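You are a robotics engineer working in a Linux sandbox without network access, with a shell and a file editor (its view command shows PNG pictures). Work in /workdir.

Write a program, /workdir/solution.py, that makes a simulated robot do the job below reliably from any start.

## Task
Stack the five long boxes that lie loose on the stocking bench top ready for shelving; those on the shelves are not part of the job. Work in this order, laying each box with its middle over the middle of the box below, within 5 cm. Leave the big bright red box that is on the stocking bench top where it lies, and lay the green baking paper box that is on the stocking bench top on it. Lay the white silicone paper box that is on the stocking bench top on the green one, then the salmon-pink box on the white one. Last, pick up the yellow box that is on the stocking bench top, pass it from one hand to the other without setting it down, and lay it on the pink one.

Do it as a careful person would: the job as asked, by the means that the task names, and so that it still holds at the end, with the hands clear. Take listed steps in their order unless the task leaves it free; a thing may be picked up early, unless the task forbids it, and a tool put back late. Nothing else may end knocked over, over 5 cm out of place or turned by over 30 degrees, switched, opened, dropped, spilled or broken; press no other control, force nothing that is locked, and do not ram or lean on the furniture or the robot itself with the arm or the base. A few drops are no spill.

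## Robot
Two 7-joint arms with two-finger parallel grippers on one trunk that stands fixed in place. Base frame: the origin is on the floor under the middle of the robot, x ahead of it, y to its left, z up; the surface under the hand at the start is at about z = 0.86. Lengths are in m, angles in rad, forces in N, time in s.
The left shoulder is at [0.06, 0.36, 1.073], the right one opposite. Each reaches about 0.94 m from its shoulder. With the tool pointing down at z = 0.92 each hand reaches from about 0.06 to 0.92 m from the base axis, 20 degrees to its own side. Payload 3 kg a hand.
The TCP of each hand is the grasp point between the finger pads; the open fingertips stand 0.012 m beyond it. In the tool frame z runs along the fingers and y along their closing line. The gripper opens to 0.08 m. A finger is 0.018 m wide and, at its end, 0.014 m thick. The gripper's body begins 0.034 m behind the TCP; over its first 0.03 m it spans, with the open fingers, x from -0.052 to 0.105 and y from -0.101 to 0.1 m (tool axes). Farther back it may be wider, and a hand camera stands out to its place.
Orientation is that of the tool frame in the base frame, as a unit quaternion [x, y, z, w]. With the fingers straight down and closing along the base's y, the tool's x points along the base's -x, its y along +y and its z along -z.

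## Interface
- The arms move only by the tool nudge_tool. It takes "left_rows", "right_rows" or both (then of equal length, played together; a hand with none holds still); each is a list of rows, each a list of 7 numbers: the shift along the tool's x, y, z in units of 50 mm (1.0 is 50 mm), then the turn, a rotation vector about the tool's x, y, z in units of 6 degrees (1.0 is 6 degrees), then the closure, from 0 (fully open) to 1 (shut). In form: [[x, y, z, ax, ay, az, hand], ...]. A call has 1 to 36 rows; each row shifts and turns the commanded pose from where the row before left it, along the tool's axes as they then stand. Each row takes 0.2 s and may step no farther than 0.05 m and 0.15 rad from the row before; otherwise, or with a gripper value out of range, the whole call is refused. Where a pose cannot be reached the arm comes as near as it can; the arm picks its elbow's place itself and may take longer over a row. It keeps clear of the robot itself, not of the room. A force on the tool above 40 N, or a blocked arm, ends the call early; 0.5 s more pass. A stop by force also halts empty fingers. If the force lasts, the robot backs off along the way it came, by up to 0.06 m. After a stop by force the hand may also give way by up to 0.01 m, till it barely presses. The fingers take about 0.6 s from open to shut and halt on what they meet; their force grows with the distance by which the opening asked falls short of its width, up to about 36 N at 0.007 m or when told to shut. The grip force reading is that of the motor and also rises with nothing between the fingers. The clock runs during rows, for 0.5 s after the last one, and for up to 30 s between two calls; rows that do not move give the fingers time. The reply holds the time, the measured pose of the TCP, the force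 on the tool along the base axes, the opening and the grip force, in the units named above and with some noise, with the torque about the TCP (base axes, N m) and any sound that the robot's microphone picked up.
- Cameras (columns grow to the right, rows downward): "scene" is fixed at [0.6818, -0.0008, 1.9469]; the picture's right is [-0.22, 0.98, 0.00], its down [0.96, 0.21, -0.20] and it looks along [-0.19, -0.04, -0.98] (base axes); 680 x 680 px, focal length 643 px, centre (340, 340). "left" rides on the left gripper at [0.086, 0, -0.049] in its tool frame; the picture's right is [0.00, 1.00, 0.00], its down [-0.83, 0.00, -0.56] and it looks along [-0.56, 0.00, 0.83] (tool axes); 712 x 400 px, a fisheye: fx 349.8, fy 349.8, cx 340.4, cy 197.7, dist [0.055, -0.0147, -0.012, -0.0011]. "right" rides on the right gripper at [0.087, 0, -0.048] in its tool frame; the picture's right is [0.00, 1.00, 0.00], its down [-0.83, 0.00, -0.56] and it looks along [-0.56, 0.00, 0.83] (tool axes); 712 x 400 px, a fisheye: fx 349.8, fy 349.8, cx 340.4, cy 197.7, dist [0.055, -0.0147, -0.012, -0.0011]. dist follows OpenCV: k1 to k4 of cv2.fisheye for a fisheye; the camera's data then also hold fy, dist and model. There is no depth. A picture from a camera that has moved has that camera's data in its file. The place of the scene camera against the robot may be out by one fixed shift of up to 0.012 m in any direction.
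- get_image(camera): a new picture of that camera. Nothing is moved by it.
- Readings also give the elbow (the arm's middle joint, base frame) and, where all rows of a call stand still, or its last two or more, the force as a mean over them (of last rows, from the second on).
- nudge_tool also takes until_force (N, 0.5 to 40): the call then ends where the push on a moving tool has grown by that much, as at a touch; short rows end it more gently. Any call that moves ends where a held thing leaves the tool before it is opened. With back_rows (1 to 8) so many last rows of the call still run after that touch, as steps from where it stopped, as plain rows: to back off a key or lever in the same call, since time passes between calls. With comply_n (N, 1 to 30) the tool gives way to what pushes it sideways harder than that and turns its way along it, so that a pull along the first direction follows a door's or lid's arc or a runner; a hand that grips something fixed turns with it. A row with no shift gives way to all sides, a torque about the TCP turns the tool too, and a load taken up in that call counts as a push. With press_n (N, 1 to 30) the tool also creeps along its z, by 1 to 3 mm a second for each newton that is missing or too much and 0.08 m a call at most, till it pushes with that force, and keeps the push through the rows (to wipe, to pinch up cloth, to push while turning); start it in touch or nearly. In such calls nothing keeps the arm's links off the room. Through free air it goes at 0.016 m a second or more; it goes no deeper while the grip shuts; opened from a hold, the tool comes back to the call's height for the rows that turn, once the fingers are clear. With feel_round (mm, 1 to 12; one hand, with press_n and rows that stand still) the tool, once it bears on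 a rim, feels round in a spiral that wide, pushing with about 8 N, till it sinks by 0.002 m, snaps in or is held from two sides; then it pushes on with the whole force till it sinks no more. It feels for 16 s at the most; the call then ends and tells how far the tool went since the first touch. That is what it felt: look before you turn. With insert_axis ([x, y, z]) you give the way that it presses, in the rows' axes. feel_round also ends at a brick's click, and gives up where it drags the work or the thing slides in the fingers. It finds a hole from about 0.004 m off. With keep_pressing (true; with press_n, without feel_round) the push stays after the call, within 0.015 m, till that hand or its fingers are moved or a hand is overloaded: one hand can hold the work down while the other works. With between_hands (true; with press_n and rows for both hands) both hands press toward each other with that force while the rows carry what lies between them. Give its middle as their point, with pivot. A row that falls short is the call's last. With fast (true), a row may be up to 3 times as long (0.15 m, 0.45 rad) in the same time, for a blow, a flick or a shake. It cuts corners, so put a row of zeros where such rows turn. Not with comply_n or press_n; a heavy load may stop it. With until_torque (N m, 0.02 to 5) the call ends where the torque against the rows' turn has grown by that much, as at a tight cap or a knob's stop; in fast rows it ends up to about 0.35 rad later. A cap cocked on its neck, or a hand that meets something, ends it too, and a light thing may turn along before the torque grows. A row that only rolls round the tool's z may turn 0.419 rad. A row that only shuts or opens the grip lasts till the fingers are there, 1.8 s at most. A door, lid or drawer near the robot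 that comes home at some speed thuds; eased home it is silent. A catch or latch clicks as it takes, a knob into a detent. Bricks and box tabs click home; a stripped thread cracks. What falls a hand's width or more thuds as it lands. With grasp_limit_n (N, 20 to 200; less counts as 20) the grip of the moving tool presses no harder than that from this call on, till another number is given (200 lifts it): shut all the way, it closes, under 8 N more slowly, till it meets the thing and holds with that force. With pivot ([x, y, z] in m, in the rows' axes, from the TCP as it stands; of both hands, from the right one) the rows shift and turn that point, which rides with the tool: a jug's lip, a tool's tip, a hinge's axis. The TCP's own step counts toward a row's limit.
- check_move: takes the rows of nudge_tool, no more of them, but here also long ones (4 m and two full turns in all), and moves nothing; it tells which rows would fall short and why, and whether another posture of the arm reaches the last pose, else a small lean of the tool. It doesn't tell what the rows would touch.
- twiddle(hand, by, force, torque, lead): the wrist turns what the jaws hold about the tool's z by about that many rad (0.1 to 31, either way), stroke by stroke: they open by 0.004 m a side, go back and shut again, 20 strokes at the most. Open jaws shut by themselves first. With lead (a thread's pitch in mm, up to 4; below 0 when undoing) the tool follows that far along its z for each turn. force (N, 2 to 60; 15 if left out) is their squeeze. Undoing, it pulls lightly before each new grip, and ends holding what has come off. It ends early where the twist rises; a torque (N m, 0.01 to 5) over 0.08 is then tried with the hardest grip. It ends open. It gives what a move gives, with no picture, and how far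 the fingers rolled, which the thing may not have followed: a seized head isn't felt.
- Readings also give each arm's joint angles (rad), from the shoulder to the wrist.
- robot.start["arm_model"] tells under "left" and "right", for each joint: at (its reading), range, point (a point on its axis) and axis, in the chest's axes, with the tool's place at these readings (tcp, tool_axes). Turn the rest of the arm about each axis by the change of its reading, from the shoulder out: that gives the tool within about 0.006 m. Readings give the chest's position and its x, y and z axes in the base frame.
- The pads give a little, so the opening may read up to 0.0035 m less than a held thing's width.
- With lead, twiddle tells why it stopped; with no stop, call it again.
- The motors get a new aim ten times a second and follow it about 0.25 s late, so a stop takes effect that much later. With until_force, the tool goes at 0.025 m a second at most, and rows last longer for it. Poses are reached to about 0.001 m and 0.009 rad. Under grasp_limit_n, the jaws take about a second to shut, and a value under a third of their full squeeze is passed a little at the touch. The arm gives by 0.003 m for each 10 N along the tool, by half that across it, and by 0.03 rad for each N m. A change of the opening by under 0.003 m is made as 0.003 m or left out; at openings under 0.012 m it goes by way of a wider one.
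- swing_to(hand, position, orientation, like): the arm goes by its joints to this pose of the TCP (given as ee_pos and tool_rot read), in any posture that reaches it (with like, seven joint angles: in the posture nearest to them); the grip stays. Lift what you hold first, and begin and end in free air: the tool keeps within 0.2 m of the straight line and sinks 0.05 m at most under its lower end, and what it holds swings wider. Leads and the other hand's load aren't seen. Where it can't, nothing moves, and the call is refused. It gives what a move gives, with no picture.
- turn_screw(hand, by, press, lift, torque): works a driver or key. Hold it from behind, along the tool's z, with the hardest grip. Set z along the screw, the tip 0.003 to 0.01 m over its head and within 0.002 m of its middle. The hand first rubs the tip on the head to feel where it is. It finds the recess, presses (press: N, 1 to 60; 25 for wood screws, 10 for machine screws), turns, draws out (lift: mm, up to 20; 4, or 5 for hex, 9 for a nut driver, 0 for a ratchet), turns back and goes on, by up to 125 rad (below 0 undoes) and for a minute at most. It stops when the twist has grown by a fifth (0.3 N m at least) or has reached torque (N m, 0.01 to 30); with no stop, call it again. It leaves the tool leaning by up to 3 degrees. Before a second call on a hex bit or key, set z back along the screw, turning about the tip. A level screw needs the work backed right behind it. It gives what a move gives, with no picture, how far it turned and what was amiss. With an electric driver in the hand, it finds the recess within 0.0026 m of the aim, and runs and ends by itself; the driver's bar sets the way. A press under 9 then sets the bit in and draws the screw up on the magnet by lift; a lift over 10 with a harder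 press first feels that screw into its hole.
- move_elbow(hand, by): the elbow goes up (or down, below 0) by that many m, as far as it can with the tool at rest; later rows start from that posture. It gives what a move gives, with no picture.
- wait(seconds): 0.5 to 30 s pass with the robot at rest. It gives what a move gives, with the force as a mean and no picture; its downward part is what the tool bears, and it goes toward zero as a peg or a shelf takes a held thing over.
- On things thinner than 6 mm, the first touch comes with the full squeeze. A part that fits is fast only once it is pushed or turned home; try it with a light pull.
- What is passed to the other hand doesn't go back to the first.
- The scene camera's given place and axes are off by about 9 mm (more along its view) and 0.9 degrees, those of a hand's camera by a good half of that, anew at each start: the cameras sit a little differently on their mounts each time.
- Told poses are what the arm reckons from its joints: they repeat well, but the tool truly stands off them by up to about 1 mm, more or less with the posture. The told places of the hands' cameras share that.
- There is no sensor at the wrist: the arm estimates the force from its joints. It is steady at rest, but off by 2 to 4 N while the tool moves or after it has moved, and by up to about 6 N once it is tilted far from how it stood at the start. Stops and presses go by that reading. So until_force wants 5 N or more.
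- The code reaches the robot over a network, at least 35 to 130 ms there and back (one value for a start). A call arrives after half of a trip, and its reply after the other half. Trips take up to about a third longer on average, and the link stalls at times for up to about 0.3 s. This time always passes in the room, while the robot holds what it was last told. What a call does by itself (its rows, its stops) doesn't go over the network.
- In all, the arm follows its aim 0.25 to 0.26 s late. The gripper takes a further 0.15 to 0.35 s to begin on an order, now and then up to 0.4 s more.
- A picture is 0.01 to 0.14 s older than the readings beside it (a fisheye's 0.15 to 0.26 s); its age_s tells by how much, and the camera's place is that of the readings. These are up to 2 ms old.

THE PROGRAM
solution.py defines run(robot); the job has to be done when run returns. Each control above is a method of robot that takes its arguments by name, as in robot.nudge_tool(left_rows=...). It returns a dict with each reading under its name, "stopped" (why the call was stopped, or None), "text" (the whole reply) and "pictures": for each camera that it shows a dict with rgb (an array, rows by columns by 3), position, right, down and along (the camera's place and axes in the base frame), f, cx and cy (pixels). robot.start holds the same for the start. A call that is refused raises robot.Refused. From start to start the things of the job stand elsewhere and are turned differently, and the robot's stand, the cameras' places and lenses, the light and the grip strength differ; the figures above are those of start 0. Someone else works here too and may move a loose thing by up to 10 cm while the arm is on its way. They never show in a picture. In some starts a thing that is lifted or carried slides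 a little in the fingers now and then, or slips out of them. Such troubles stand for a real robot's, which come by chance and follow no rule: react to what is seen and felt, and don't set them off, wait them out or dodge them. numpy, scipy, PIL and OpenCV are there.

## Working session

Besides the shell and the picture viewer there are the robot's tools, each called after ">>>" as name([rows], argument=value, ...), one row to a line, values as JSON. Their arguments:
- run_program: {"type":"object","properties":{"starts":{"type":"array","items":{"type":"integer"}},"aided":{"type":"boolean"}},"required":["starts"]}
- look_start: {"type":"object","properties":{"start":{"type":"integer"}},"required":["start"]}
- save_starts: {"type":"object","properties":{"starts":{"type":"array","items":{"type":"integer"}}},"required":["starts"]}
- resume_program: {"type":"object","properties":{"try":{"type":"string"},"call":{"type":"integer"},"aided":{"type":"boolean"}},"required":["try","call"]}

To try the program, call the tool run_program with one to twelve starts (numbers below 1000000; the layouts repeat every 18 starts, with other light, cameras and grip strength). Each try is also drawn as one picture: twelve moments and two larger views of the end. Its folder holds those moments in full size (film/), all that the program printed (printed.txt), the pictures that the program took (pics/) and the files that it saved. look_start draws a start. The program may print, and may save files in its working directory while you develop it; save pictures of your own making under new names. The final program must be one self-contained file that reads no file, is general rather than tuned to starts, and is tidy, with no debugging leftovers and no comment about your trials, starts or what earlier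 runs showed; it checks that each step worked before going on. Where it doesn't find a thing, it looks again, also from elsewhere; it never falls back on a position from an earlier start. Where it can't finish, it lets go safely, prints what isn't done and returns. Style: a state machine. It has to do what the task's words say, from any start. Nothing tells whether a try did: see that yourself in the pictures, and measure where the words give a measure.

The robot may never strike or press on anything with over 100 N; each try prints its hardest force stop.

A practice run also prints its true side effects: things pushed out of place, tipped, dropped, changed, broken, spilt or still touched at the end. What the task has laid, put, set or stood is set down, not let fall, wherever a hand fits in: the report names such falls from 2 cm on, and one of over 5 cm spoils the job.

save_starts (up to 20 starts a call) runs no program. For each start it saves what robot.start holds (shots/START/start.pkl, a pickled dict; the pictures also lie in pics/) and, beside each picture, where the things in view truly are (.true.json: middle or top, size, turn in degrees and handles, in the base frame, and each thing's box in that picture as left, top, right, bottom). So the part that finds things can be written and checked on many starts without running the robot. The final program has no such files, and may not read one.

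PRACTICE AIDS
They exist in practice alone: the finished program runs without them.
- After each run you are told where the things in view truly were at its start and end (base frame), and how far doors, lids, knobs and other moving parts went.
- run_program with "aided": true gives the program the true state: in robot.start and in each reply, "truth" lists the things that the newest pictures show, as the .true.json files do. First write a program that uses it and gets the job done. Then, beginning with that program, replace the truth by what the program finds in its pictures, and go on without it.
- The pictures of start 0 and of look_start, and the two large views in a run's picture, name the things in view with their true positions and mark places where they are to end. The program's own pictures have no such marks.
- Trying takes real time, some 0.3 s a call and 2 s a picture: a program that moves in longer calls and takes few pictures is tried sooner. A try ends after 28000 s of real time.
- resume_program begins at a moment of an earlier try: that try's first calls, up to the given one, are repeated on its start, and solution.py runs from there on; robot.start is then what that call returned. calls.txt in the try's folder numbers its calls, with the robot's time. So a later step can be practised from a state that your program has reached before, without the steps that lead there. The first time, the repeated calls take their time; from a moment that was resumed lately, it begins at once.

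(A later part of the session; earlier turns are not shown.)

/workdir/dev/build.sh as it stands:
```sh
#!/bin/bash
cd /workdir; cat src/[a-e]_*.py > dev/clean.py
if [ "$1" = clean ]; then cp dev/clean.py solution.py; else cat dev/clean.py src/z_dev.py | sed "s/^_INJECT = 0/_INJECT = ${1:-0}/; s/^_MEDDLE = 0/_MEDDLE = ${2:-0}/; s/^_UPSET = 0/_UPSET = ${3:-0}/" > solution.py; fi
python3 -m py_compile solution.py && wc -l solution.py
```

```bash
cd /workdir && sed -n 300,600p src/e_job.py
```

```text
        found = fit(self.held_box(), [view], HELD, reaches=(0.02, 0.01, 0.005, 0.003))
        if found.support > 0.6:
            self.held = self.between_fingers(found.box)
        return found.support > 0.6

    # ---- the states

    def survey(self):
        self.park(*HANDS)
        scene = self.arms.look("scene")
        pile = stack_of(self.boxes) if "red" in self.boxes else []
        if pile and ORDER[len(pile):len(pile) + 1] == (self.dropped,):
            pile.append(pile[-1].carrying(self.dropped))
        if not self.recount_stack(scene, pile) and pile:
            hand = max(HANDS, key=lambda hand: reach_left(hand, upright_tool(pile[-1].centre, 0)))
            yaw = parking(hand).yaw + wrap(pile[-1].yaw - parking(hand).yaw, np.pi)
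            self.travel(hand, overhead(hand, upright_tool(pile[-1].centre + 0.03 * UP, yaw), pile))
            view = self.arms.look(hand)
            self.park(hand)
            if not self.recount_stack(view, pile):
                self.boxes = {}
        self.fallen.update(box.name for box in pile if box.name not in self.boxes)
        self.dropped = None
        for name in ("red", "green", "yellow", "pink", "white"):
            found = None if name in self.boxes else self.find_anywhere(scene, name)
            if found:
                self.boxes[name] = found.box
        if not self.planner and self.boxes:
            self.first_places = {name: Box.flat(name, box.centre, box.yaw) for name, box in self.boxes.items()}
            self.untouched = set(self.boxes)
            self.calibrate([scene, *self.first_views, *map(self.arms.look, HANDS)], 0.06)
            self.planner = Planner(Bench(scene, self.boxes.values()))
        for hand, places in LOOKOUTS.items():
            for xy in places:
                missing = [name for name in ORDER if name not in self.boxes]
                if missing:
                    self.travel(hand, within_reach(hand, upright_tool([*xy, 1.2], parking(hand).yaw)))
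                    view = self.arms.look(hand)
                    for found in filter(None, (self.find_anywhere(view, name) for name in missing)):
                        self.boxes[found.box.name] = found.box
            self.park(hand)
        self.survey_due = False
        return State.PLAN

    def plan(self):
        if self.survey_due:
            return State.SURVEY
        if "red" not in self.boxes or not self.planner:
            raise Setback("the red box is not to be seen")
        height = len(stack_of(self.boxes))
        if height == len(ORDER):
            return State.DONE
        if ORDER[height] not in self.boxes:
            raise Setback(f"the {ORDER[height]} box is not to be seen")
        self.errand = self.planner.next_errand(self.boxes)
        if not self.errand:
            raise Setback(f"there is no way to take the {ORDER[height]} box")
        self.hand = self.errand.hand
        return State.SIGHT

    def sight(self):
        hand, box = self.hand, self.boxes[self.errand.name]
        self.park(other_hand(hand))
        for back in (0.0, -0.08, 0.15):
            self.travel(hand, overhead(hand, self.errand.grip.tool(box), self.boxes.values(), back))
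            view = self.arms.look(hand)
            self.calibrate([view], 0.01)
            found = self.find_close_up(view, self.boxes[box.name])
            if found and found.ends >= 4:
                self.boxes[box.name] = found.box
                self.untouched.discard(box.name)
                if self.notice_moves(view, box.name) or not found.box.near(box, 0.01, 2.5 * DEG):
                    return State.PLAN
                if self.errand.stacking and box.name in self.fallen:
                    return State.INSPECT
                return State.PULL if isinstance(self.errand.grip, Press) else State.GRASP
        raise Setback(f"the {box.name} box is not where it was")

    def inspect(self):
        box = self.boxes[self.errand.name]
        side = self.side_of_bottom(box)
        if side:
            facing = box if side > 0 else box.reversed()
            self.rightings += 1
            for remedy, way in product((self.planner.turn_over, self.planner.make_room), (facing, facing.reversed())):
                errand = self.rightings <= MAX_RIGHTINGS and remedy(way, self.boxes)
                if errand:
                    self.boxes[box.name], self.errand, self.hand = way, errand, errand.hand
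                    return State.SIGHT
            print(f"The {box.name} box has rolled over and cannot be turned back; it is stacked as it lies.")
        self.fallen.discard(box.name)
        return State.SIGHT

    def pull(self):
        hand, box, goal = self.hand, self.boxes[self.errand.name], self.errand.goal
        tool = self.errand.grip.tool(box)
        self.descend(tool, 0.015)
        if not self.arms.touch_down(hand, tool):
            self.planner.failed.append(tool)
            raise Setback(f"the fingertips did not come to rest on the {box.name} box")
        shift = (goal.centre - box.centre) * [1, 1, 0]
        stopped = self.arms.follow(hand, [self.arms.aims[hand].moved(shift)], 0.006, press_n=PULL_FORCE)
        if stopped:
            raise Setback(f"the {box.name} box would not be drawn aside: {stopped}")
        self.let_go(box.moved(shift))
        return State.VERIFY

    def grasp(self):
        hand, grip, box = self.hand, self.errand.grip, self.boxes[self.errand.name]
        tool = grip.tool(box)
        self.descend(tool, grip.depth + 0.03)
        found = self.find_close_up(self.arms.look(hand), box)
        in_place = found and found.box.near(box, 0.03, 2.5 * DEG) and abs(box.local(found.box.centre)[1]) < 0.007
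        if not in_place and not self.looked_twice(box):
            return State.SIGHT
        if not self.arms.ease_to(hand, tool):
            self.planner.failed.append(tool)
            raise Setback(f"the hand met something on its way down to the {box.name} box")
        self.arms.set_opening(hand, 0.0)
        if not self.arms.holds(hand, box.name):
            raise Setback(f"the fingers did not shut on the {box.name} box")
        expected = grip.shut().tool(box).inverse() @ self.boxes.pop(box.name)
        self.held, self.dropped = expected, box.name
        self.arms.move(hand, [within_reach(hand, tool.moved(0.03 * UP), 0.003)], 0.012)
        self.check_hold()
        scene = self.arms.look("scene")
        self.sense_sag()
        self.sense_shift(scene)
        self.notice_moves(scene)
        if not self.held.near(expected, 0.03, 6 * DEG) or expected.local(self.held.centre)[2] < -0.014:
            self.arms.touch_down(hand, tool)
            self.let_go(self.held_box())
            raise Setback(f"the {box.name} box sat badly in the fingers")
        if self.errand.rolling:
            return State.ROLL
        return State.PASS if self.errand.meeting else State.AIM if self.errand.stacking else State.LAY

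    def pass_over(self):
        giver, taker, name = self.hand, other_hand(self.hand), self.errand.name
        grip, outward = taker_grip(self.errand.grip), np.array([0.0, HANDS[taker], 0.0])
        self.travel(giver, self.errand.meeting @ self.held.inverse())
        self.arms.set_opening(taker, grip.opening)
        self.travel(taker, grip.tool(self.held_box()).moved(0.1 * UP + 0.08 * outward))
        if not self.watch_hold():
            raise Setback(f"the {taker} hand does not see the {name} box in the {giver} one")
        box, giving = self.held_box(), self.arms.tool(giver)
        grip = replace(grip, offset=GIVER_OFFSET + TAKER_OFFSET + grip.way * box.local(giving.centre)[0])
        if grip.offset > TAKER_OFFSET + 0.016:
            raise Setback(f"the {name} box has slid too far to be passed")
        tool = grip.tool(box)
        self.arms.move(taker, [tool.moved(0.045 * UP + away * outward) for away in (0.04, 0.018)], 0.025)
        self.check_hold()
        if not self.arms.ease_to(taker, tool):
            raise Setback(f"the {taker} hand met something on its way to the {name} box")
        self.arms.set_opening(taker, SIZES[name][1] + 0.009)
        self.check_hold()
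        self.arms.swap_grips(giver, taker)
        if not self.arms.holds(taker, name):
            raise Setback(f"the {taker} hand did not get hold of the {name} box")
        self.hand = taker
        self.held = self.between_fingers(box)
        self.withdraw(giver, outward=0.02)
        self.check_hold()
        self.planner.taker = taker
        self.arms.move(giver, [within_reach(giver, giving.moved(0.1 * UP - 0.08 * outward))])
        self.watch_hold()
        self.park(giver)
        self.check_hold()
        return State.AIM

    def aim(self):
        errand = self.errand
        for _ in range(3):
            goal = self.boxes[ORDER[ORDER.index(errand.name) - 1]].carrying(errand.name)
            errand.goal = goal if abs(wrap(goal.yaw - errand.goal.yaw)) < 90 * DEG else goal.reversed()
            self.travel(self.hand, self.planner.side_step(self.hand, self.held, self.held_box(), errand.goal,
                                                          list(self.boxes.values())))
            scene = self.arms.look("scene")
            self.sense_sag()
            self.sense_shift(scene)
            if not self.stack_has_moved(scene):
                return State.LAY
        raise Setback("the stack does not stay in its place")

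    def lay(self):
        hand, goal = self.hand, self.errand.goal
        self.travel(hand, within_reach(hand, (goal @ self.held.inverse()).moved(LAY_HEIGHT * UP), 0.003))
        self.sense_sag()
        tool = goal @ self.held.inverse()
        self.arms.follow(hand, [tool.moved(0.012 * UP)], 0.005, until_force=9)
        self.check_hold()
        at_rest = self.arms.touch_down(hand, tool, 0.035)
        self.check_hold()
        if not at_rest:
            raise Setback(f"the {goal.name} box did not come to rest where it should")
        if self.errand.stacking and self.stack_has_moved(self.arms.look("scene")):
            self.arms.move(hand, [within_reach(hand, tool.moved(LAY_HEIGHT * UP), 0.003)], 0.012)
            return State.AIM
        self.let_go(goal)
        return State.VERIFY

    def roll(self):
        hand, goal = self.hand, self.errand.goal
        self.travel(hand, within_reach(hand, (goal @ self.held.inverse()).moved(LAY_HEIGHT * UP), 0.003))
        self.sense_sag()
        tool = goal.tipped(ROLL_LEAN) @ self.held.inverse()
        self.arms.move(hand, [tool.moved(0.02 * UP)], 0.025)
        self.check_hold()
        if not self.arms.touch_down(hand, tool):
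            raise Setback(f"the {goal.name} box did not come to rest on its edge")
        self.boxes[goal.name] = goal.rolled(1)
        self.held = self.dropped = None
        for opening, pose in zip((SIZES[goal.name][1] + 0.012, FULL_OPENING), roll_stroke(self.arms.aims[hand], goal)):
            self.arms.set_opening(hand, opening)
            self.arms.ease_to(hand, pose)
        self.arms.move(hand, [within_reach(hand, upright_tool(pose.centre + 0.08 * UP, tool.yaw))], 0.03)
        return State.VERIFY

    def verify(self):
        hand, box = self.hand, self.boxes[self.errand.name]
        self.travel(hand, overhead(hand, upright_tool(box.centre, self.arms.tool(hand).yaw), self.boxes.values()))
        view, others = self.arms.look(hand), self.in_the_way(box.name)
        found = fit(box, [view], LYING, others)
        as_laid = (found.support > 0.4 and found.box.near(box, 0.012, 2 * DEG)
                   and (view.colour_share(box, others) or 0) > 0.5)
        if found.support > 0.85 or not as_laid:
            found = self.find_close_up(view, box)
            if not found or abs(found.box.foot - box.foot) > 0.012:
                raise Setback(f"the {box.name} box does not lie where it was laid")
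            self.boxes[box.name] = found.box
        self.survey_due |= self.errand.stacking and box.name == ORDER[-1]
        return State.PLAN

    def recover(self):
        self.survey_due = True
        self.untouched.clear()
        if self.held and not self.arms.holds(self.hand, self.held.name):
            self.fallen.add(self.held.name)
            self.held = None
        for hand in [other_hand(self.hand)] if self.held else HANDS:
            if self.arms.is_inside_out(hand):
                self.arms.unfold(hand)
            elif self.arms.tool(hand).centre[2] < parking(hand).centre[2] - 0.01:
                self.withdraw(hand, outward=0.02 if self.held else 0.0)
        if not self.held:
            return State.SURVEY
        self.park(other_hand(self.hand))
        obstacles = list(self.boxes.values())
        for spot in self.planner.free_spots(self.held_box(), obstacles, self.boxes["red"]):
            for goal in sorted((spot, spot.reversed()), key=lambda end: abs(wrap(end.yaw - self.held_box().yaw))):
                if self.planner.pose_cost(self.hand, goal @ self.held.inverse(), FULL_OPENING, obstacles) < 1.5:
                    self.errand = replace(self.errand, goal=goal, stacking=False, rolling=False, meeting=None)
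                    return State.LAY
        return State.GIVE_UP

    def give_up(self):
        """Set down what is held, clear the hands and say what is left to do."""
        with suppress(Setback):
            if self.recover() is State.LAY:
                self.lay()
        with suppress(Setback):
            if self.held:
                self.arms.touch_down(self.hand, self.arms.tool(self.hand).moved((BENCH_Z - self.held_box().foot) * UP))
                self.let_go(self.held_box())
        for hand in HANDS:
            with suppress(Setback):
                self.park(hand)
        height = len(stack_of(self.boxes)) if "red" in self.boxes else 1
        print("Not done. Not seen to be stacked:", ", ".join(ORDER[height:]) or "the last look at the stack failed")


def run(robot):
    Job(robot).run()
```

```bash
cd /workdir && dev/build.sh clean && awk 'length>120{print FILENAME": "FNR": "length}' solution.py; python3 -m pyflakes solution.py 2>&1 | head; ls runs/065_start2007 runs/065_start2007/film | head -40; cat src/b_vision.py | sed -n 1,250p
```

```text
1938 solution.py
solution.py: 871: 121
python3.13: No module named pyflakes
runs/065_start2007:
calls.pkl
calls.txt
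film
film.png
log.txt
pics
printed.txt
solution.py

runs/065_start2007/film:
00_0s.png
01_78s.png
02_146s.png
03_221s.png
04_360s.png
05_454s.png
06_520s.png
07_618s.png
08_812s.png
09_944s.png
10_1044s.png
11_1143s.png


# ---------------------------------------------------------------- seeing

# How far a box may be from its guess: along, across, up, roll, pitch, yaw. Zero holds it fixed.
LYING = np.array([0.02, 0.02, 0.0, 0.0, 0.0, 5 * DEG])
LEVEL = np.array([0.02, 0.02, 0.015, 0.0, 0.0, 5 * DEG])
ANYHOW = np.array([0.02, 0.02, 0.02, 0.0, 5 * DEG, 5 * DEG])
HELD = np.array([0.02, 0.005, 0.01, 0.0, 5 * DEG, 1.5 * DEG])
# How far a camera may be from its told place and axes.
SCENE_MOUNT = np.array([0.012, 0.012, 0.018, 0.9 * DEG, 0.9 * DEG, 0.9 * DEG])
HAND_MOUNT = np.array([0.004, 0.004, 0.006, 0.5 * DEG, 0.5 * DEG, 0.5 * DEG])
BANDS = {"white": "maroon", "yellow": "teal"}  # the colour of the band and the print on a box's front
# The mix of red, green and blue in which a box's outline stands out; and one for the band on its front.
EDGE_MIXES = {"red": [(1, -1, 0)], "green": [(-0.5, 1, -0.5)], "white": [(-0.3, 0, 1.3), (0.5, -0.5, 0)],
              "pink": [(1, -1, 0)], "yellow": [(0.3, 0.7, -1), (-0.5, 0, 0.5)]}


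def sample(image, pixels):
    """The image's values at pixel coordinates, which come in an array of any shape."""
    flat = pixels.reshape(-1, 2).astype(np.float32) - 0.5
    padded = np.zeros((-(-max(len(flat), 1) // 1000) * 1000, 2), np.float32)
    padded[:len(flat)] = flat
    values = cv2.remap(image, padded.reshape(-1, 1000, 2), None, cv2.INTER_LINEAR,
                       borderMode=cv2.BORDER_REPLICATE)
    values = values.reshape(-1, *image.shape[2:])[:len(flat)]
    return values.reshape(pixels.shape[:-1] + image.shape[2:])


class Camera:
    """What is learnt about a camera: its error of place and axes, and the bench's colour in it."""

    def __init__(self, name):
        self.slack = SCENE_MOUNT if name == "scene" else HAND_MOUNT
        self.error = np.zeros(6)
        self.bench = None


class View:
    """One picture, with the balls that stand for the robot's parts as they were at the time."""

    def __init__(self, camera, picture, balls):
        self.camera, self.lens, self.balls = camera, picture, balls
        self.told = Frame(np.asarray(picture["position"]),
                          np.column_stack([picture["right"], picture["down"], picture["along"]]))
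        rgb = np.asarray(picture["rgb"], np.float32)
        self.size = np.array(rgb.shape[1::-1])
        smooth = cv2.GaussianBlur(rgb, (0, 0), 1.2)
        self._learn_bench(smooth)
        self.rgb = cv2.GaussianBlur(rgb, (0, 0), 0.7) / camera.bench
        self.tone = np.log((smooth + 8) / (camera.bench + 8))

    def _learn_bench(self, image):
        """Take the commonest pale colour in the bench's plane as the bench's own."""
        points = grid(np.arange(0.45, 0.87, 0.012), np.arange(-0.55, 0.5, 0.012), [BENCH_Z])
        colours = sample(image, self.project(points[self.shows(points)]))
        pale = colours[(colours.min(1) > 0.65 * colours.max(1)) & (colours.max(1) > 90)]
        if len(pale) > 150 and len(pale) > 0.35 * len(colours):
            self.camera.bench = np.median(pale, 0)
        elif self.camera.bench is None:
            self.camera.bench = np.percentile(image.reshape(-1, 3), 70, axis=0)

    def frame(self):
        true = self.told.shifted(self.camera.error)
        return true.centre, true.axes

    def project(self, points):
        eye, axes = self.frame()
        rays = (points - eye) @ axes
        lens = self.lens
        if lens.get("model") == "fisheye":
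            radius = np.hypot(rays[..., 0], rays[..., 1]) + 1e-12
            angle = np.minimum(np.arctan2(radius, rays[..., 2]), 1.3)
            scale = angle * np.polyval([*lens["dist"][::-1], 1], angle ** 2) / radius
        else:
            scale = 1 / np.maximum(rays[..., 2], 1e-6)
        focal = [lens["f"], lens.get("fy", lens["f"])]
        return rays[..., :2] * scale[..., None] * focal + [lens["cx"], lens["cy"]]

    def shows(self, points, boxes=()):
        """Which of the points are in the picture, hidden neither by the robot nor by the boxes."""
        eye, axes = self.frame()
        pixels = self.project(points)
        far = np.linalg.norm(points - eye, axis=-1)
        rays = (points - eye) / far[..., None]
        seen = ((pixels > 3) & (pixels < self.size - 3)).all(-1) & (rays @ axes[:, 2] > 0.5)
        for *centre, radius in self.balls:
            depth = rays @ (centre - eye)
            off = np.sum((centre - eye) ** 2) - depth ** 2
            seen &= ~((off < radius ** 2) & (depth > 0) & (depth - radius < far))
        for box in boxes:
            seen &= ~box.hides(eye, points, 0.004)
        return seen

    def likeness(self, name, points):
        """How much the picture at the points looks like that box, or like the bench: 0 to 1."""
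        red, green, blue = np.moveaxis(sample(self.tone, self.project(points)), -1, 0)
        warm, lemon = red - green, green - blue
        hue, strength = np.arctan2(lemon, warm) / DEG, np.hypot(warm, lemon)
        if name == "red":
            return ramp(warm, 0.04, 0.14) * ramp(hue, 26, 16) * ramp(red, -0.45, -0.25)
        if name == "pink":
            return (ramp(warm, 0.03, 0.09) * ramp(warm, 0.85, 0.6) * ramp(red, -0.25, -0.05)
                    * ramp(warm / (strength + 1e-6), 0.15, 0.3))
        if name == "green":
            return ramp(-warm, 0.04, 0.12) * ramp(lemon, 0.0, 0.06)
        if name == "yellow":
            return ramp(lemon, 0.03, 0.12) * ramp(np.abs(hue - 80), 24, 17) * ramp(red, -0.45, -0.25)
        if name == "white":
            return ramp(blue, 0.0, 0.18) * ramp(blue - red, 0.01, 0.06) * ramp(strength, 0.25, 0.17)
        if name == "maroon":
            return ramp(warm, 0.03, 0.1) * ramp(hue, 55, 40) * ramp(red, 0.2, 0.05)
        if name == "teal":
            return ramp(blue - red, 0.05, 0.15) * ramp(-warm, 0.04, 0.12)
        if name == "card":
            return ramp(strength, 0.18, 0.28) * ramp(np.abs(hue - 62), 16, 10) * ramp(red, -0.05, -0.15)
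        if name == "glare":
            return ramp(green, 0.1, 0.2) * ramp(strength, 0.25, 0.17)
        return ramp(strength, 0.13, 0.08) * ramp(green, -0.5, -0.35) * ramp(blue - red, 0.07, 0.04)

    def contrast(self, name, inside, outside):
        """How the box's colours fall off between two sets of pixels, as a mean over the first axis."""
        change = np.mean(sample(self.rgb, inside) - sample(self.rgb, outside), axis=0)
        return np.max(change @ np.transpose(EDGE_MIXES[name]), axis=-1)

    def colour_share(self, box, others=()):
        """The share of the box's top face that shows its colour; None if too little can be judged."""
        face = box.world(grid(np.linspace(-0.95, 0.95, 30), np.linspace(-0.7, 0.7, 5), [1]) * box.half)
        seen = face[self.shows(face, others)]
        like = self.likeness(box.name, seen)
        judged = np.sum(like + (1 - like) * (1 - self.likeness("glare", seen)))
        return like.sum() / judged if judged > 0.2 * len(face) else None


def search(view, guess, radius, swing, others=(), count=1):
    """The best matches for a box at the guess's height, within a radius and a turn of the guess.

    Each comes with a score: the share of its top face that shows its colour, less what speaks
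    against it. Glare, white print and the shade of a higher box speak neither for nor against.
    """
    cell = 0.004 if radius < 0.3 else 0.005
    pad = int(0.24 / cell)
    steps = np.arange(-int(radius / cell) - pad, int(radius / cell) + pad + 1) * cell
    points = grid(guess.centre[0] + steps, guess.centre[1] + steps, [guess.top])
    seen = view.shows(points, others)
    eye = view.frame()[0]

    def chart(name):
        values = np.zeros(len(points), np.float32)
        values[seen] = view.likeness(name, points[seen])
        return values.reshape(len(steps), -1)

    def patch(corners):
        mask = np.zeros((2 * pad + 1, 2 * pad + 1), np.uint8)
        pixels = ((corners[:, :2] - guess.centre[:2]) / cell + pad)[:, ::-1]
        cv2.fillConvexPoly(mask, cv2.convexHull(np.int32(pixels * 16)), 1, shift=4)
        return mask

    def grown(mask, cells):
        return cv2.dilate(mask, np.ones((2 * cells + 1, 2 * cells + 1), np.uint8)).astype(np.float32)

    like = chart(guess.name)
    if guess.name in BANDS:
        like = np.maximum(like, chart(BANDS[guess.name]) * cv2.dilate(like, np.ones((7, 7), np.uint8)))
    unlike = (1 - like) * (1 - chart("glare")) * seen.reshape(like.shape)
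    for other in others:
        if other.top > guess.top + 0.02:
            unlike[other.beside(points).reshape(like.shape) < 0.04] = 0
    yaws = guess.yaw + np.linspace(-swing, swing, 2 * round(swing / (3 * DEG)) + 1)
    scores = []
    for yaw in yaws:
        corners = Box.flat(guess.name, guess.centre, yaw, guess.foot).corners()
        outline = patch(eye + (corners - eye) * ((eye[2] - guess.top) / (eye[2] - corners[:, 2:])))
        face, ring = grown(patch(corners), 0), grown(outline, 5) - grown(outline, 1)
        scores.append((cv2.matchTemplate(like, face - 2.0 * ring, cv2.TM_CCORR)
                       - cv2.matchTemplate(unlike, 0.6 * face, cv2.TM_CCORR)) / face.sum())
    scores = np.reshape(scores, (len(yaws), -1))
    best_yaws, scores = yaws[scores.argmax(0)], scores.max(0)
    places = guess.centre[:2] + grid(steps[pad:-pad], steps[pad:-pad])
    scores -= 0.03 * np.linalg.norm(places - guess.centre[:2], axis=1) / radius
    matches = []
    for _ in range(count):
        best = scores.argmax()
        matches.append((Box.flat(guess.name, places[best], best_yaws[best], guess.foot), float(scores[best])))
        scores[matches[-1][0].beside(places) < 0.02] = -np.inf
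    return matches


@dataclass
class Outline:
    """Points of a box's edges (in its own axes) and where one view shows them."""
    view: View
    name: str
    points: np.ndarray
    pixels: np.ndarray
    normals: np.ndarray  # outward, scaled so that a misfit of 1 is as large as the noise
    sought: np.ndarray  # all the points that were looked for

    def misfit(self, box):
        return np.sum((self.view.project(box.world(self.points)) - self.pixels) * self.normals, -1)


def edge_points(view, box, others):
    """Points on the box's visible outline: their pixels, outward normals, pixels per metre and noise.

    The white box's sides are as grey as the bench, so the rim of its top face stands in. A face
    that is seen at a grazing angle may not show its colour, so the outline lies anywhere on it.
    """
    half = box.half
    eye = box.local(view.frame()[0])
    rows = []
    for (along, first, second), a, b in product(((0, 1, 2), (1, 0, 2), (2, 0, 1)), (-1, 1), (-1, 1)):
        heights = a * eye[first] - half[first], b * eye[second] - half[second]
        on_top = second == 2 and b == 1 and heights[1] > 0
        if not (on_top if box.name == "white" else (heights[0] > 0) != (heights[1] > 0)):
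            continue
        across, sign, height = (first, a, heights[1]) if heights[1] > 0 else (second, b, heights[0])
        edge = np.zeros((int(half[along] / 0.0035), 3))
        edge[:, along] = np.linspace(-1, 1, len(edge)) * (half[along] - 0.007)
        edge[:, first], edge[:, second] = a * half[first], b * half[second]
        slant = height / np.linalg.norm(edge - eye, axis=1)
        grazing = (slant < 0.15) & (across == 2)
        edge[grazing, across] = 0.0
        rows += [[*point, *np.eye(3)[along], *(sign * np.eye(3)[across]), blur]
                 for point, blur in zip(edge, grazing * slant * half[across])]
    rows = np.reshape(rows, (-1, 10))
    points, tangents, outwards, blurs = np.hsplit(rows[view.shows(box.world(rows[:, :3]), others)], (3, 6, 9))
    pixels = view.project(box.world(points))
    tangent = view.project(box.world(points + 1e-4 * tangents)) - pixels
    normals = tangent[:, ::-1] * [1, -1] / np.linalg.norm(tangent, axis=1, keepdims=True)
    outward = view.project(box.world(points + 1e-4 * outwards)) - pixels
    normals *= np.sign(np.sum(normals * outward, 1))[:, None]
    scale = view.lens["f"] / np.linalg.norm(points - eye, axis=1)
    return points, pixels, normals, scale, 0.6 + (0.0003 + 0.6 * blurs[:, 0]) * scale


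def trace(view, box, reach, others=()):
    """Look for the box's outline in the view, up to `reach` metres from where it should be."""
    points, pixels, normals, scale, noise = edge_points(view, box, others)
    step = np.clip(reach * scale / 12, 0.25, 4.0)
    offsets = np.arange(-13, 14) * step[:, None]
    sideways, depth = grid([-1.5, 0, 1.5], [0.7, 1.7]).T[..., None, None, None]
    lines = pixels[:, None] + offsets[..., None] * normals[:, None] + sideways * normals[:, None, ::-1] * [1, -1]
    across = depth * np.maximum(step, 1.0)[:, None, None] * normals[:, None]
    drop = view.contrast(box.name, lines - across, lines + across)
    rows, peak = np.arange(len(points)), drop[:, 1:-1].argmax(1) + 1
    before, at, after = drop[rows, peak - 1], drop[rows, peak], drop[rows, peak + 1]
    shift = offsets[rows, peak] + step * (after - before) / np.maximum(4 * at - 2 * before - 2 * after, 1e-6)
    found = (at > 0.05) & (at >= before) & (at >= after)
    pixels = pixels + shift[:, None] * normals
```

```bash
cd /workdir && cat src/b_vision.py | sed -n 250,470p
```

```text
    pixels = pixels + shift[:, None] * normals
    normals = normals / noise[:, None]
    return Outline(view, box.name, points[found], pixels[found], normals[found], points)


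def adjust(guesses, outlines, slack, cameras=(), start=None, tolerance=1.0):
    """The boxes that fit the outlines best; the given cameras' errors are fitted with them."""
    names = list(guesses)
    sigma = np.concatenate([slack] * len(names) + [camera.slack for camera in cameras])

    def unpack(x):
        parts = (x * sigma).reshape(-1, 6)
        for camera, error in zip(cameras, parts[len(names):]):
            camera.error = error
        return {name: guesses[name].shifted(part) for name, part in zip(names, parts)}

    def misfits(x):
        boxes = unpack(x)
        return np.concatenate([outline.misfit(boxes[outline.name]) for outline in outlines])

    x = np.zeros(len(sigma)) if start is None else start
    for widening in (16, 8, 4, 2, 1, 1) if start is None else (2, 1, 1):
        misfit = misfits(x)
        slopes = np.zeros((len(misfit), len(x)))
        for i in np.flatnonzero(sigma):
            slopes[:, i] = (misfits(x + 1e-3 * np.eye(len(x))[i]) - misfit) / 1e-3
        weights = 0.3 / (1 + (misfit / (tolerance * widening)) ** 2) / tolerance ** 2
        x = x - np.linalg.solve(slopes.T * weights @ slopes + np.eye(len(x)), slopes.T * weights @ misfit + x)
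    return unpack(x), x


@dataclass
class Fit:
    """A box fitted to pictures, and how well they bear it out."""
    box: Box
    outlines: list
    sides: int      # points of the long edges that were found where the box puts them
    ends: int       # the same for the edges of its ends
    support: float  # the share of such points among those looked for, the ends weighing more


def fit(guess, views, slack, others=(), reaches=(0.010, 0.005, 0.003)):
    """Fit a box to its outline in the views, starting from a guess."""
    box, x = guess, np.zeros(6)
    for reach in reaches:
        outlines = [trace(view, box, reach, others) for view in views]
        boxes, x = adjust({guess.name: guess}, outlines, slack, start=x, tolerance=reach / 0.003)
        box = boxes[guess.name]

    def tally(points):
        on_end = np.abs(points[:, 0]) > box.half[0] - 1e-6
        return np.array([np.sum(~on_end), np.sum(on_end)])

    found, sought = np.zeros((2, 2), int)
    for outline in outlines:
        found += tally(outline.points[np.abs(outline.misfit(box)) < 2.2])
        sought += tally(outline.sought)
    return Fit(box, outlines, *found, found @ [1, 4] / max(1, sought @ [1, 4]))


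def find(view, guess, radius, swing, slack, others=()):
    """Search a view for a box and fit it. Returns the fit and its merit, or None and 0."""
    best, best_merit = None, 0.0
    for match, score in search(view, guess, radius, swing, others, 3 if radius > 0.3 else 1):
        if score > 0.15:
            found = fit(match, [view], slack, others)
            for along in (-0.016, 0.016) if found.support < 0.9 else ():
                slid = fit(match.shifted([along, 0, 0, 0, 0, 0]), [view], slack, others)
                if slid.support > found.support + 0.05 and slid.ends > found.ends:
                    found = slid
            merit = score * found.support ** 2
            if found.support > 0.5 and found.sides > 30 and merit > best_merit:
                best, best_merit = found, merit
    return best, best_merit


def fit_held(guess, tcp, view):
    """How a held box has sunk and tipped in the fingers, from the picture of that hand's camera."""
    hinge = Frame(tcp, guess.axes)
    moves = grid([-0.0025, 0, 0.0025], np.arange(-0.006, 0.037, 0.003), np.arange(-14, 15, 2) * DEG)
    boxes = [hinge.shifted([0, aside, -sink, 0, tip, 0]) @ hinge.inverse() @ guess for aside, sink, tip in moves]
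    rim = grid(np.linspace(-0.95, 0.95, 90), [-1, 1], [1]) * guess.half
    inside, outside = (np.array([box.world(rim + np.sign(rim) * [0, margin, 0]) for box in boxes])
                       for margin in (-0.0015, 0.0015))
    drop, seen = view.contrast(guess.name, view.project(inside)[None], view.project(outside)[None]), view.shows(outside)
    borne_out = np.sum(np.clip(drop / 0.08, -0.4, 1) * seen, 1) / (seen.sum(1) + 6)
    doubt = 0.1 * ramp(np.abs(moves[:, 1]), 0, 0.008) + 0.12 * ramp(np.abs(moves[:, 2]), 0, 4 * DEG)
    return fit(boxes[np.argmax(borne_out - doubt)], [view], HELD, reaches=(0.002, 0.0015))


def bottom_print(view, box, face, others):
    """How clearly a long face (-1, 1: the sides, 0: the top) shows the one dark line that a box's bottom bears.

    The face is cut into twelve lengths. The line runs through the middle ones, but not through the ends.
    """
    normal = np.array([0.0, face, 1 - abs(face)])
    along, across = np.hsplit(grid(np.linspace(-0.9, 0.9, 180) * box.half[0], np.arange(-0.022, 0.023, 0.002)), 2)
    points = box.world(along * [1, 0, 0] + across * np.cross(normal, [1, 0, 0]) + box.half[1] * normal)
    brightness = np.log(sample(view.rgb, view.project(points)).max(1) + 0.05).reshape(12, -1, 23).mean(1)
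    seen = view.shows(points, others).reshape(12, -1).mean(1) > 0.9
    ends = [end for end in (0, -1) if seen[end]]
    if ends:
        brightness -= brightness[ends].mean(0)
    bands = (brightness[:, 2:] + brightness[:, 1:-1] + brightness[:, :-2]) / 3
    darker = (np.minimum(bands[:, :-10], bands[:, 10:]) - bands[:, 5:-5]) * seen[:, None]
    return np.sort(darker[2:-2], axis=0)[2].max()


CARTON_TOP = BENCH_Z + 0.175  # the tips of an open carton's flaps
CARTON_OVERHANG = 0.05        # how far those stand out over its walls


class Bench:
    """A map of the bench top: where it is bare, and where other things than the boxes stand."""
    CELL = 0.005
    XS, YS = np.arange(0.15, 1.2, CELL), np.arange(-0.95, 0.9, CELL)

    def __init__(self, view, boxes):
        self.eye = view.frame()[0]
        points = grid(self.XS, self.YS, [BENCH_Z])
        seen = self._image(view.shows(points))
        plain = view.likeness("bench", points) > 0.5
        bright = (view.likeness("glare", points) > 0.5) | (view.likeness("white", points) > 0.5)
        boxed = self._image(np.any([box.hides(self.eye, points, 0.018) for box in boxes], axis=0))
        bare = self._opened(self._image(plain) & seen)
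        top = self._extent(bare | boxed, seen)
        free = top & (1 - self._opened(1 - (bare | boxed)))
        in_view = seen & top & (1 - boxed)
        clutter, paper = (self._opened(self._image(mask) & in_view) for mask in (~plain & ~bright, bright))
        self.to_edge, self.to_taken = self._distances(top), self._distances(free)
        self.to_clutter, self.to_paper = self._distances(1 - clutter), self._distances(1 - paper)
        rim, foot = (self._cardboard(view, boxes, height, top) for height in (CARTON_TOP, BENCH_Z))
        self.carton = self._bounds(view, rim & (self._distances(1 - foot) < CARTON_OVERHANG))

    def _image(self, mask):
        return np.uint8(mask).reshape(len(self.XS), -1)

    @staticmethod
    def _opened(mask):
        return cv2.morphologyEx(mask, cv2.MORPH_OPEN, np.ones((3, 3), np.uint8))

    def _distances(self, mask):
        """How far each cell of the mask is from the nearest one outside it."""
        return np.minimum(cv2.distanceTransform(np.uint8(mask), cv2.DIST_L2, 5) * self.CELL, 1.0)

    def _extent(self, bench, seen):
        """All that lies beyond the bench's near edge and its right end."""
        votes = np.where(seen, 2.0 * bench - 1, -0.2)[self.XS < 0.8][:, self.YS < 0.3]
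        totals = votes[::-1, ::-1].cumsum(0).cumsum(1)[::-1, ::-1]
        near, right = np.unravel_index(totals.argmax(), totals.shape)
        top = np.zeros_like(seen)
        top[max(near, 1):, max(right, 1):] = 1
        return top

    def _cardboard(self, view, boxes, height, top):
        """The carton's outline as it shows in the plane at that height: the large patches of brown card.

        What is small, or narrow and juts out in front, is another thing of the same colour.
        """
        def patches(mask, gap):
            closed = cv2.morphologyEx(mask, cv2.MORPH_CLOSE, np.ones((gap, gap), np.uint8))
            return sorted(cv2.findContours(closed, cv2.RETR_EXTERNAL, cv2.CHAIN_APPROX_SIMPLE)[0], key=cv2.contourArea)

        def filled(contours):
            return cv2.drawContours(np.zeros_like(top), contours, -1, 1, cv2.FILLED)

        points = grid(self.XS, self.YS, [height])
        brown = (view.likeness("card", points) > 0.5) & view.shows(points)
        for box in boxes:
            brown &= ~box.hides(self.eye, self._on_bench(points), 0.008)
        found = patches(self._opened(self._image(brown) & top), 3)
        flaps = [patch for patch in found[:-1] if cv2.contourArea(patch) * self.CELL ** 2 > 0.004] + found[-1:]
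        carton = filled(patches(filled(flaps), 9)[-1:])
        widths = carton.sum(1) * self.CELL
        tip, front = np.argmax(widths > 0), np.argmax(widths[2:] - widths[:-2] > 0.08) + 2
        if (front - tip) * self.CELL < 0.05:
            carton[:front] = 0
        return filled([cv2.convexHull(cv2.findNonZero(carton))] if found else [])

    def _bounds(self, view, carton):
        """The carton's near side and its two ends. An end that is out of view is taken to be far off."""
        rows, columns = np.nonzero(carton)
        if not len(rows):
            return self.XS[-1], 0.0, 0.0
        near, ends = self.XS[rows.min()], self.YS[[columns.min(), columns.max()]]
        past_ends = np.array([[near + 0.015, y, CARTON_TOP] for y in ends + [-0.025, 0.025]])
        return near, *(ends + ~view.shows(past_ends) * [-0.15, 0.35])

    def _on_bench(self, points):
        """Where the camera's rays through the points meet the bench."""
        return self.eye + (points - self.eye) * ((self.eye[2] - BENCH_Z) / (self.eye[2] - points[..., 2:]))

    def _read(self, distances, points):
        return sample(distances, (points[..., 1::-1] - [self.YS[0], self.XS[0]]) / self.CELL + 0.5)

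    def inland(self, points):
        """How far the points are from the edge of the bench."""
        return self._read(self.to_edge, points)

    def room(self, points):
        """How far the bench is bare around the points, the five boxes apart."""
        return self._read(self.to_taken, points)

    def may_lie_on_paper(self, box):
        """Whether a sheet comes so near the box that it may run on under it."""
        return self._read(self.to_paper, box.underside()).min() < 0.05

    def cluttered(self, points):
        """Which of the points may lie in one of the other things on the bench."""
        return self._read(self.to_clutter, self._on_bench(points)) < 0.008

    def off_carton(self, points):
        """The least distance by which the points pass beside or over the open carton."""
        near, right, left = self.carton
        x, y, z = points.T
        return np.max([near - x, right - y, y - left, z - CARTON_TOP], axis=0).min()
```

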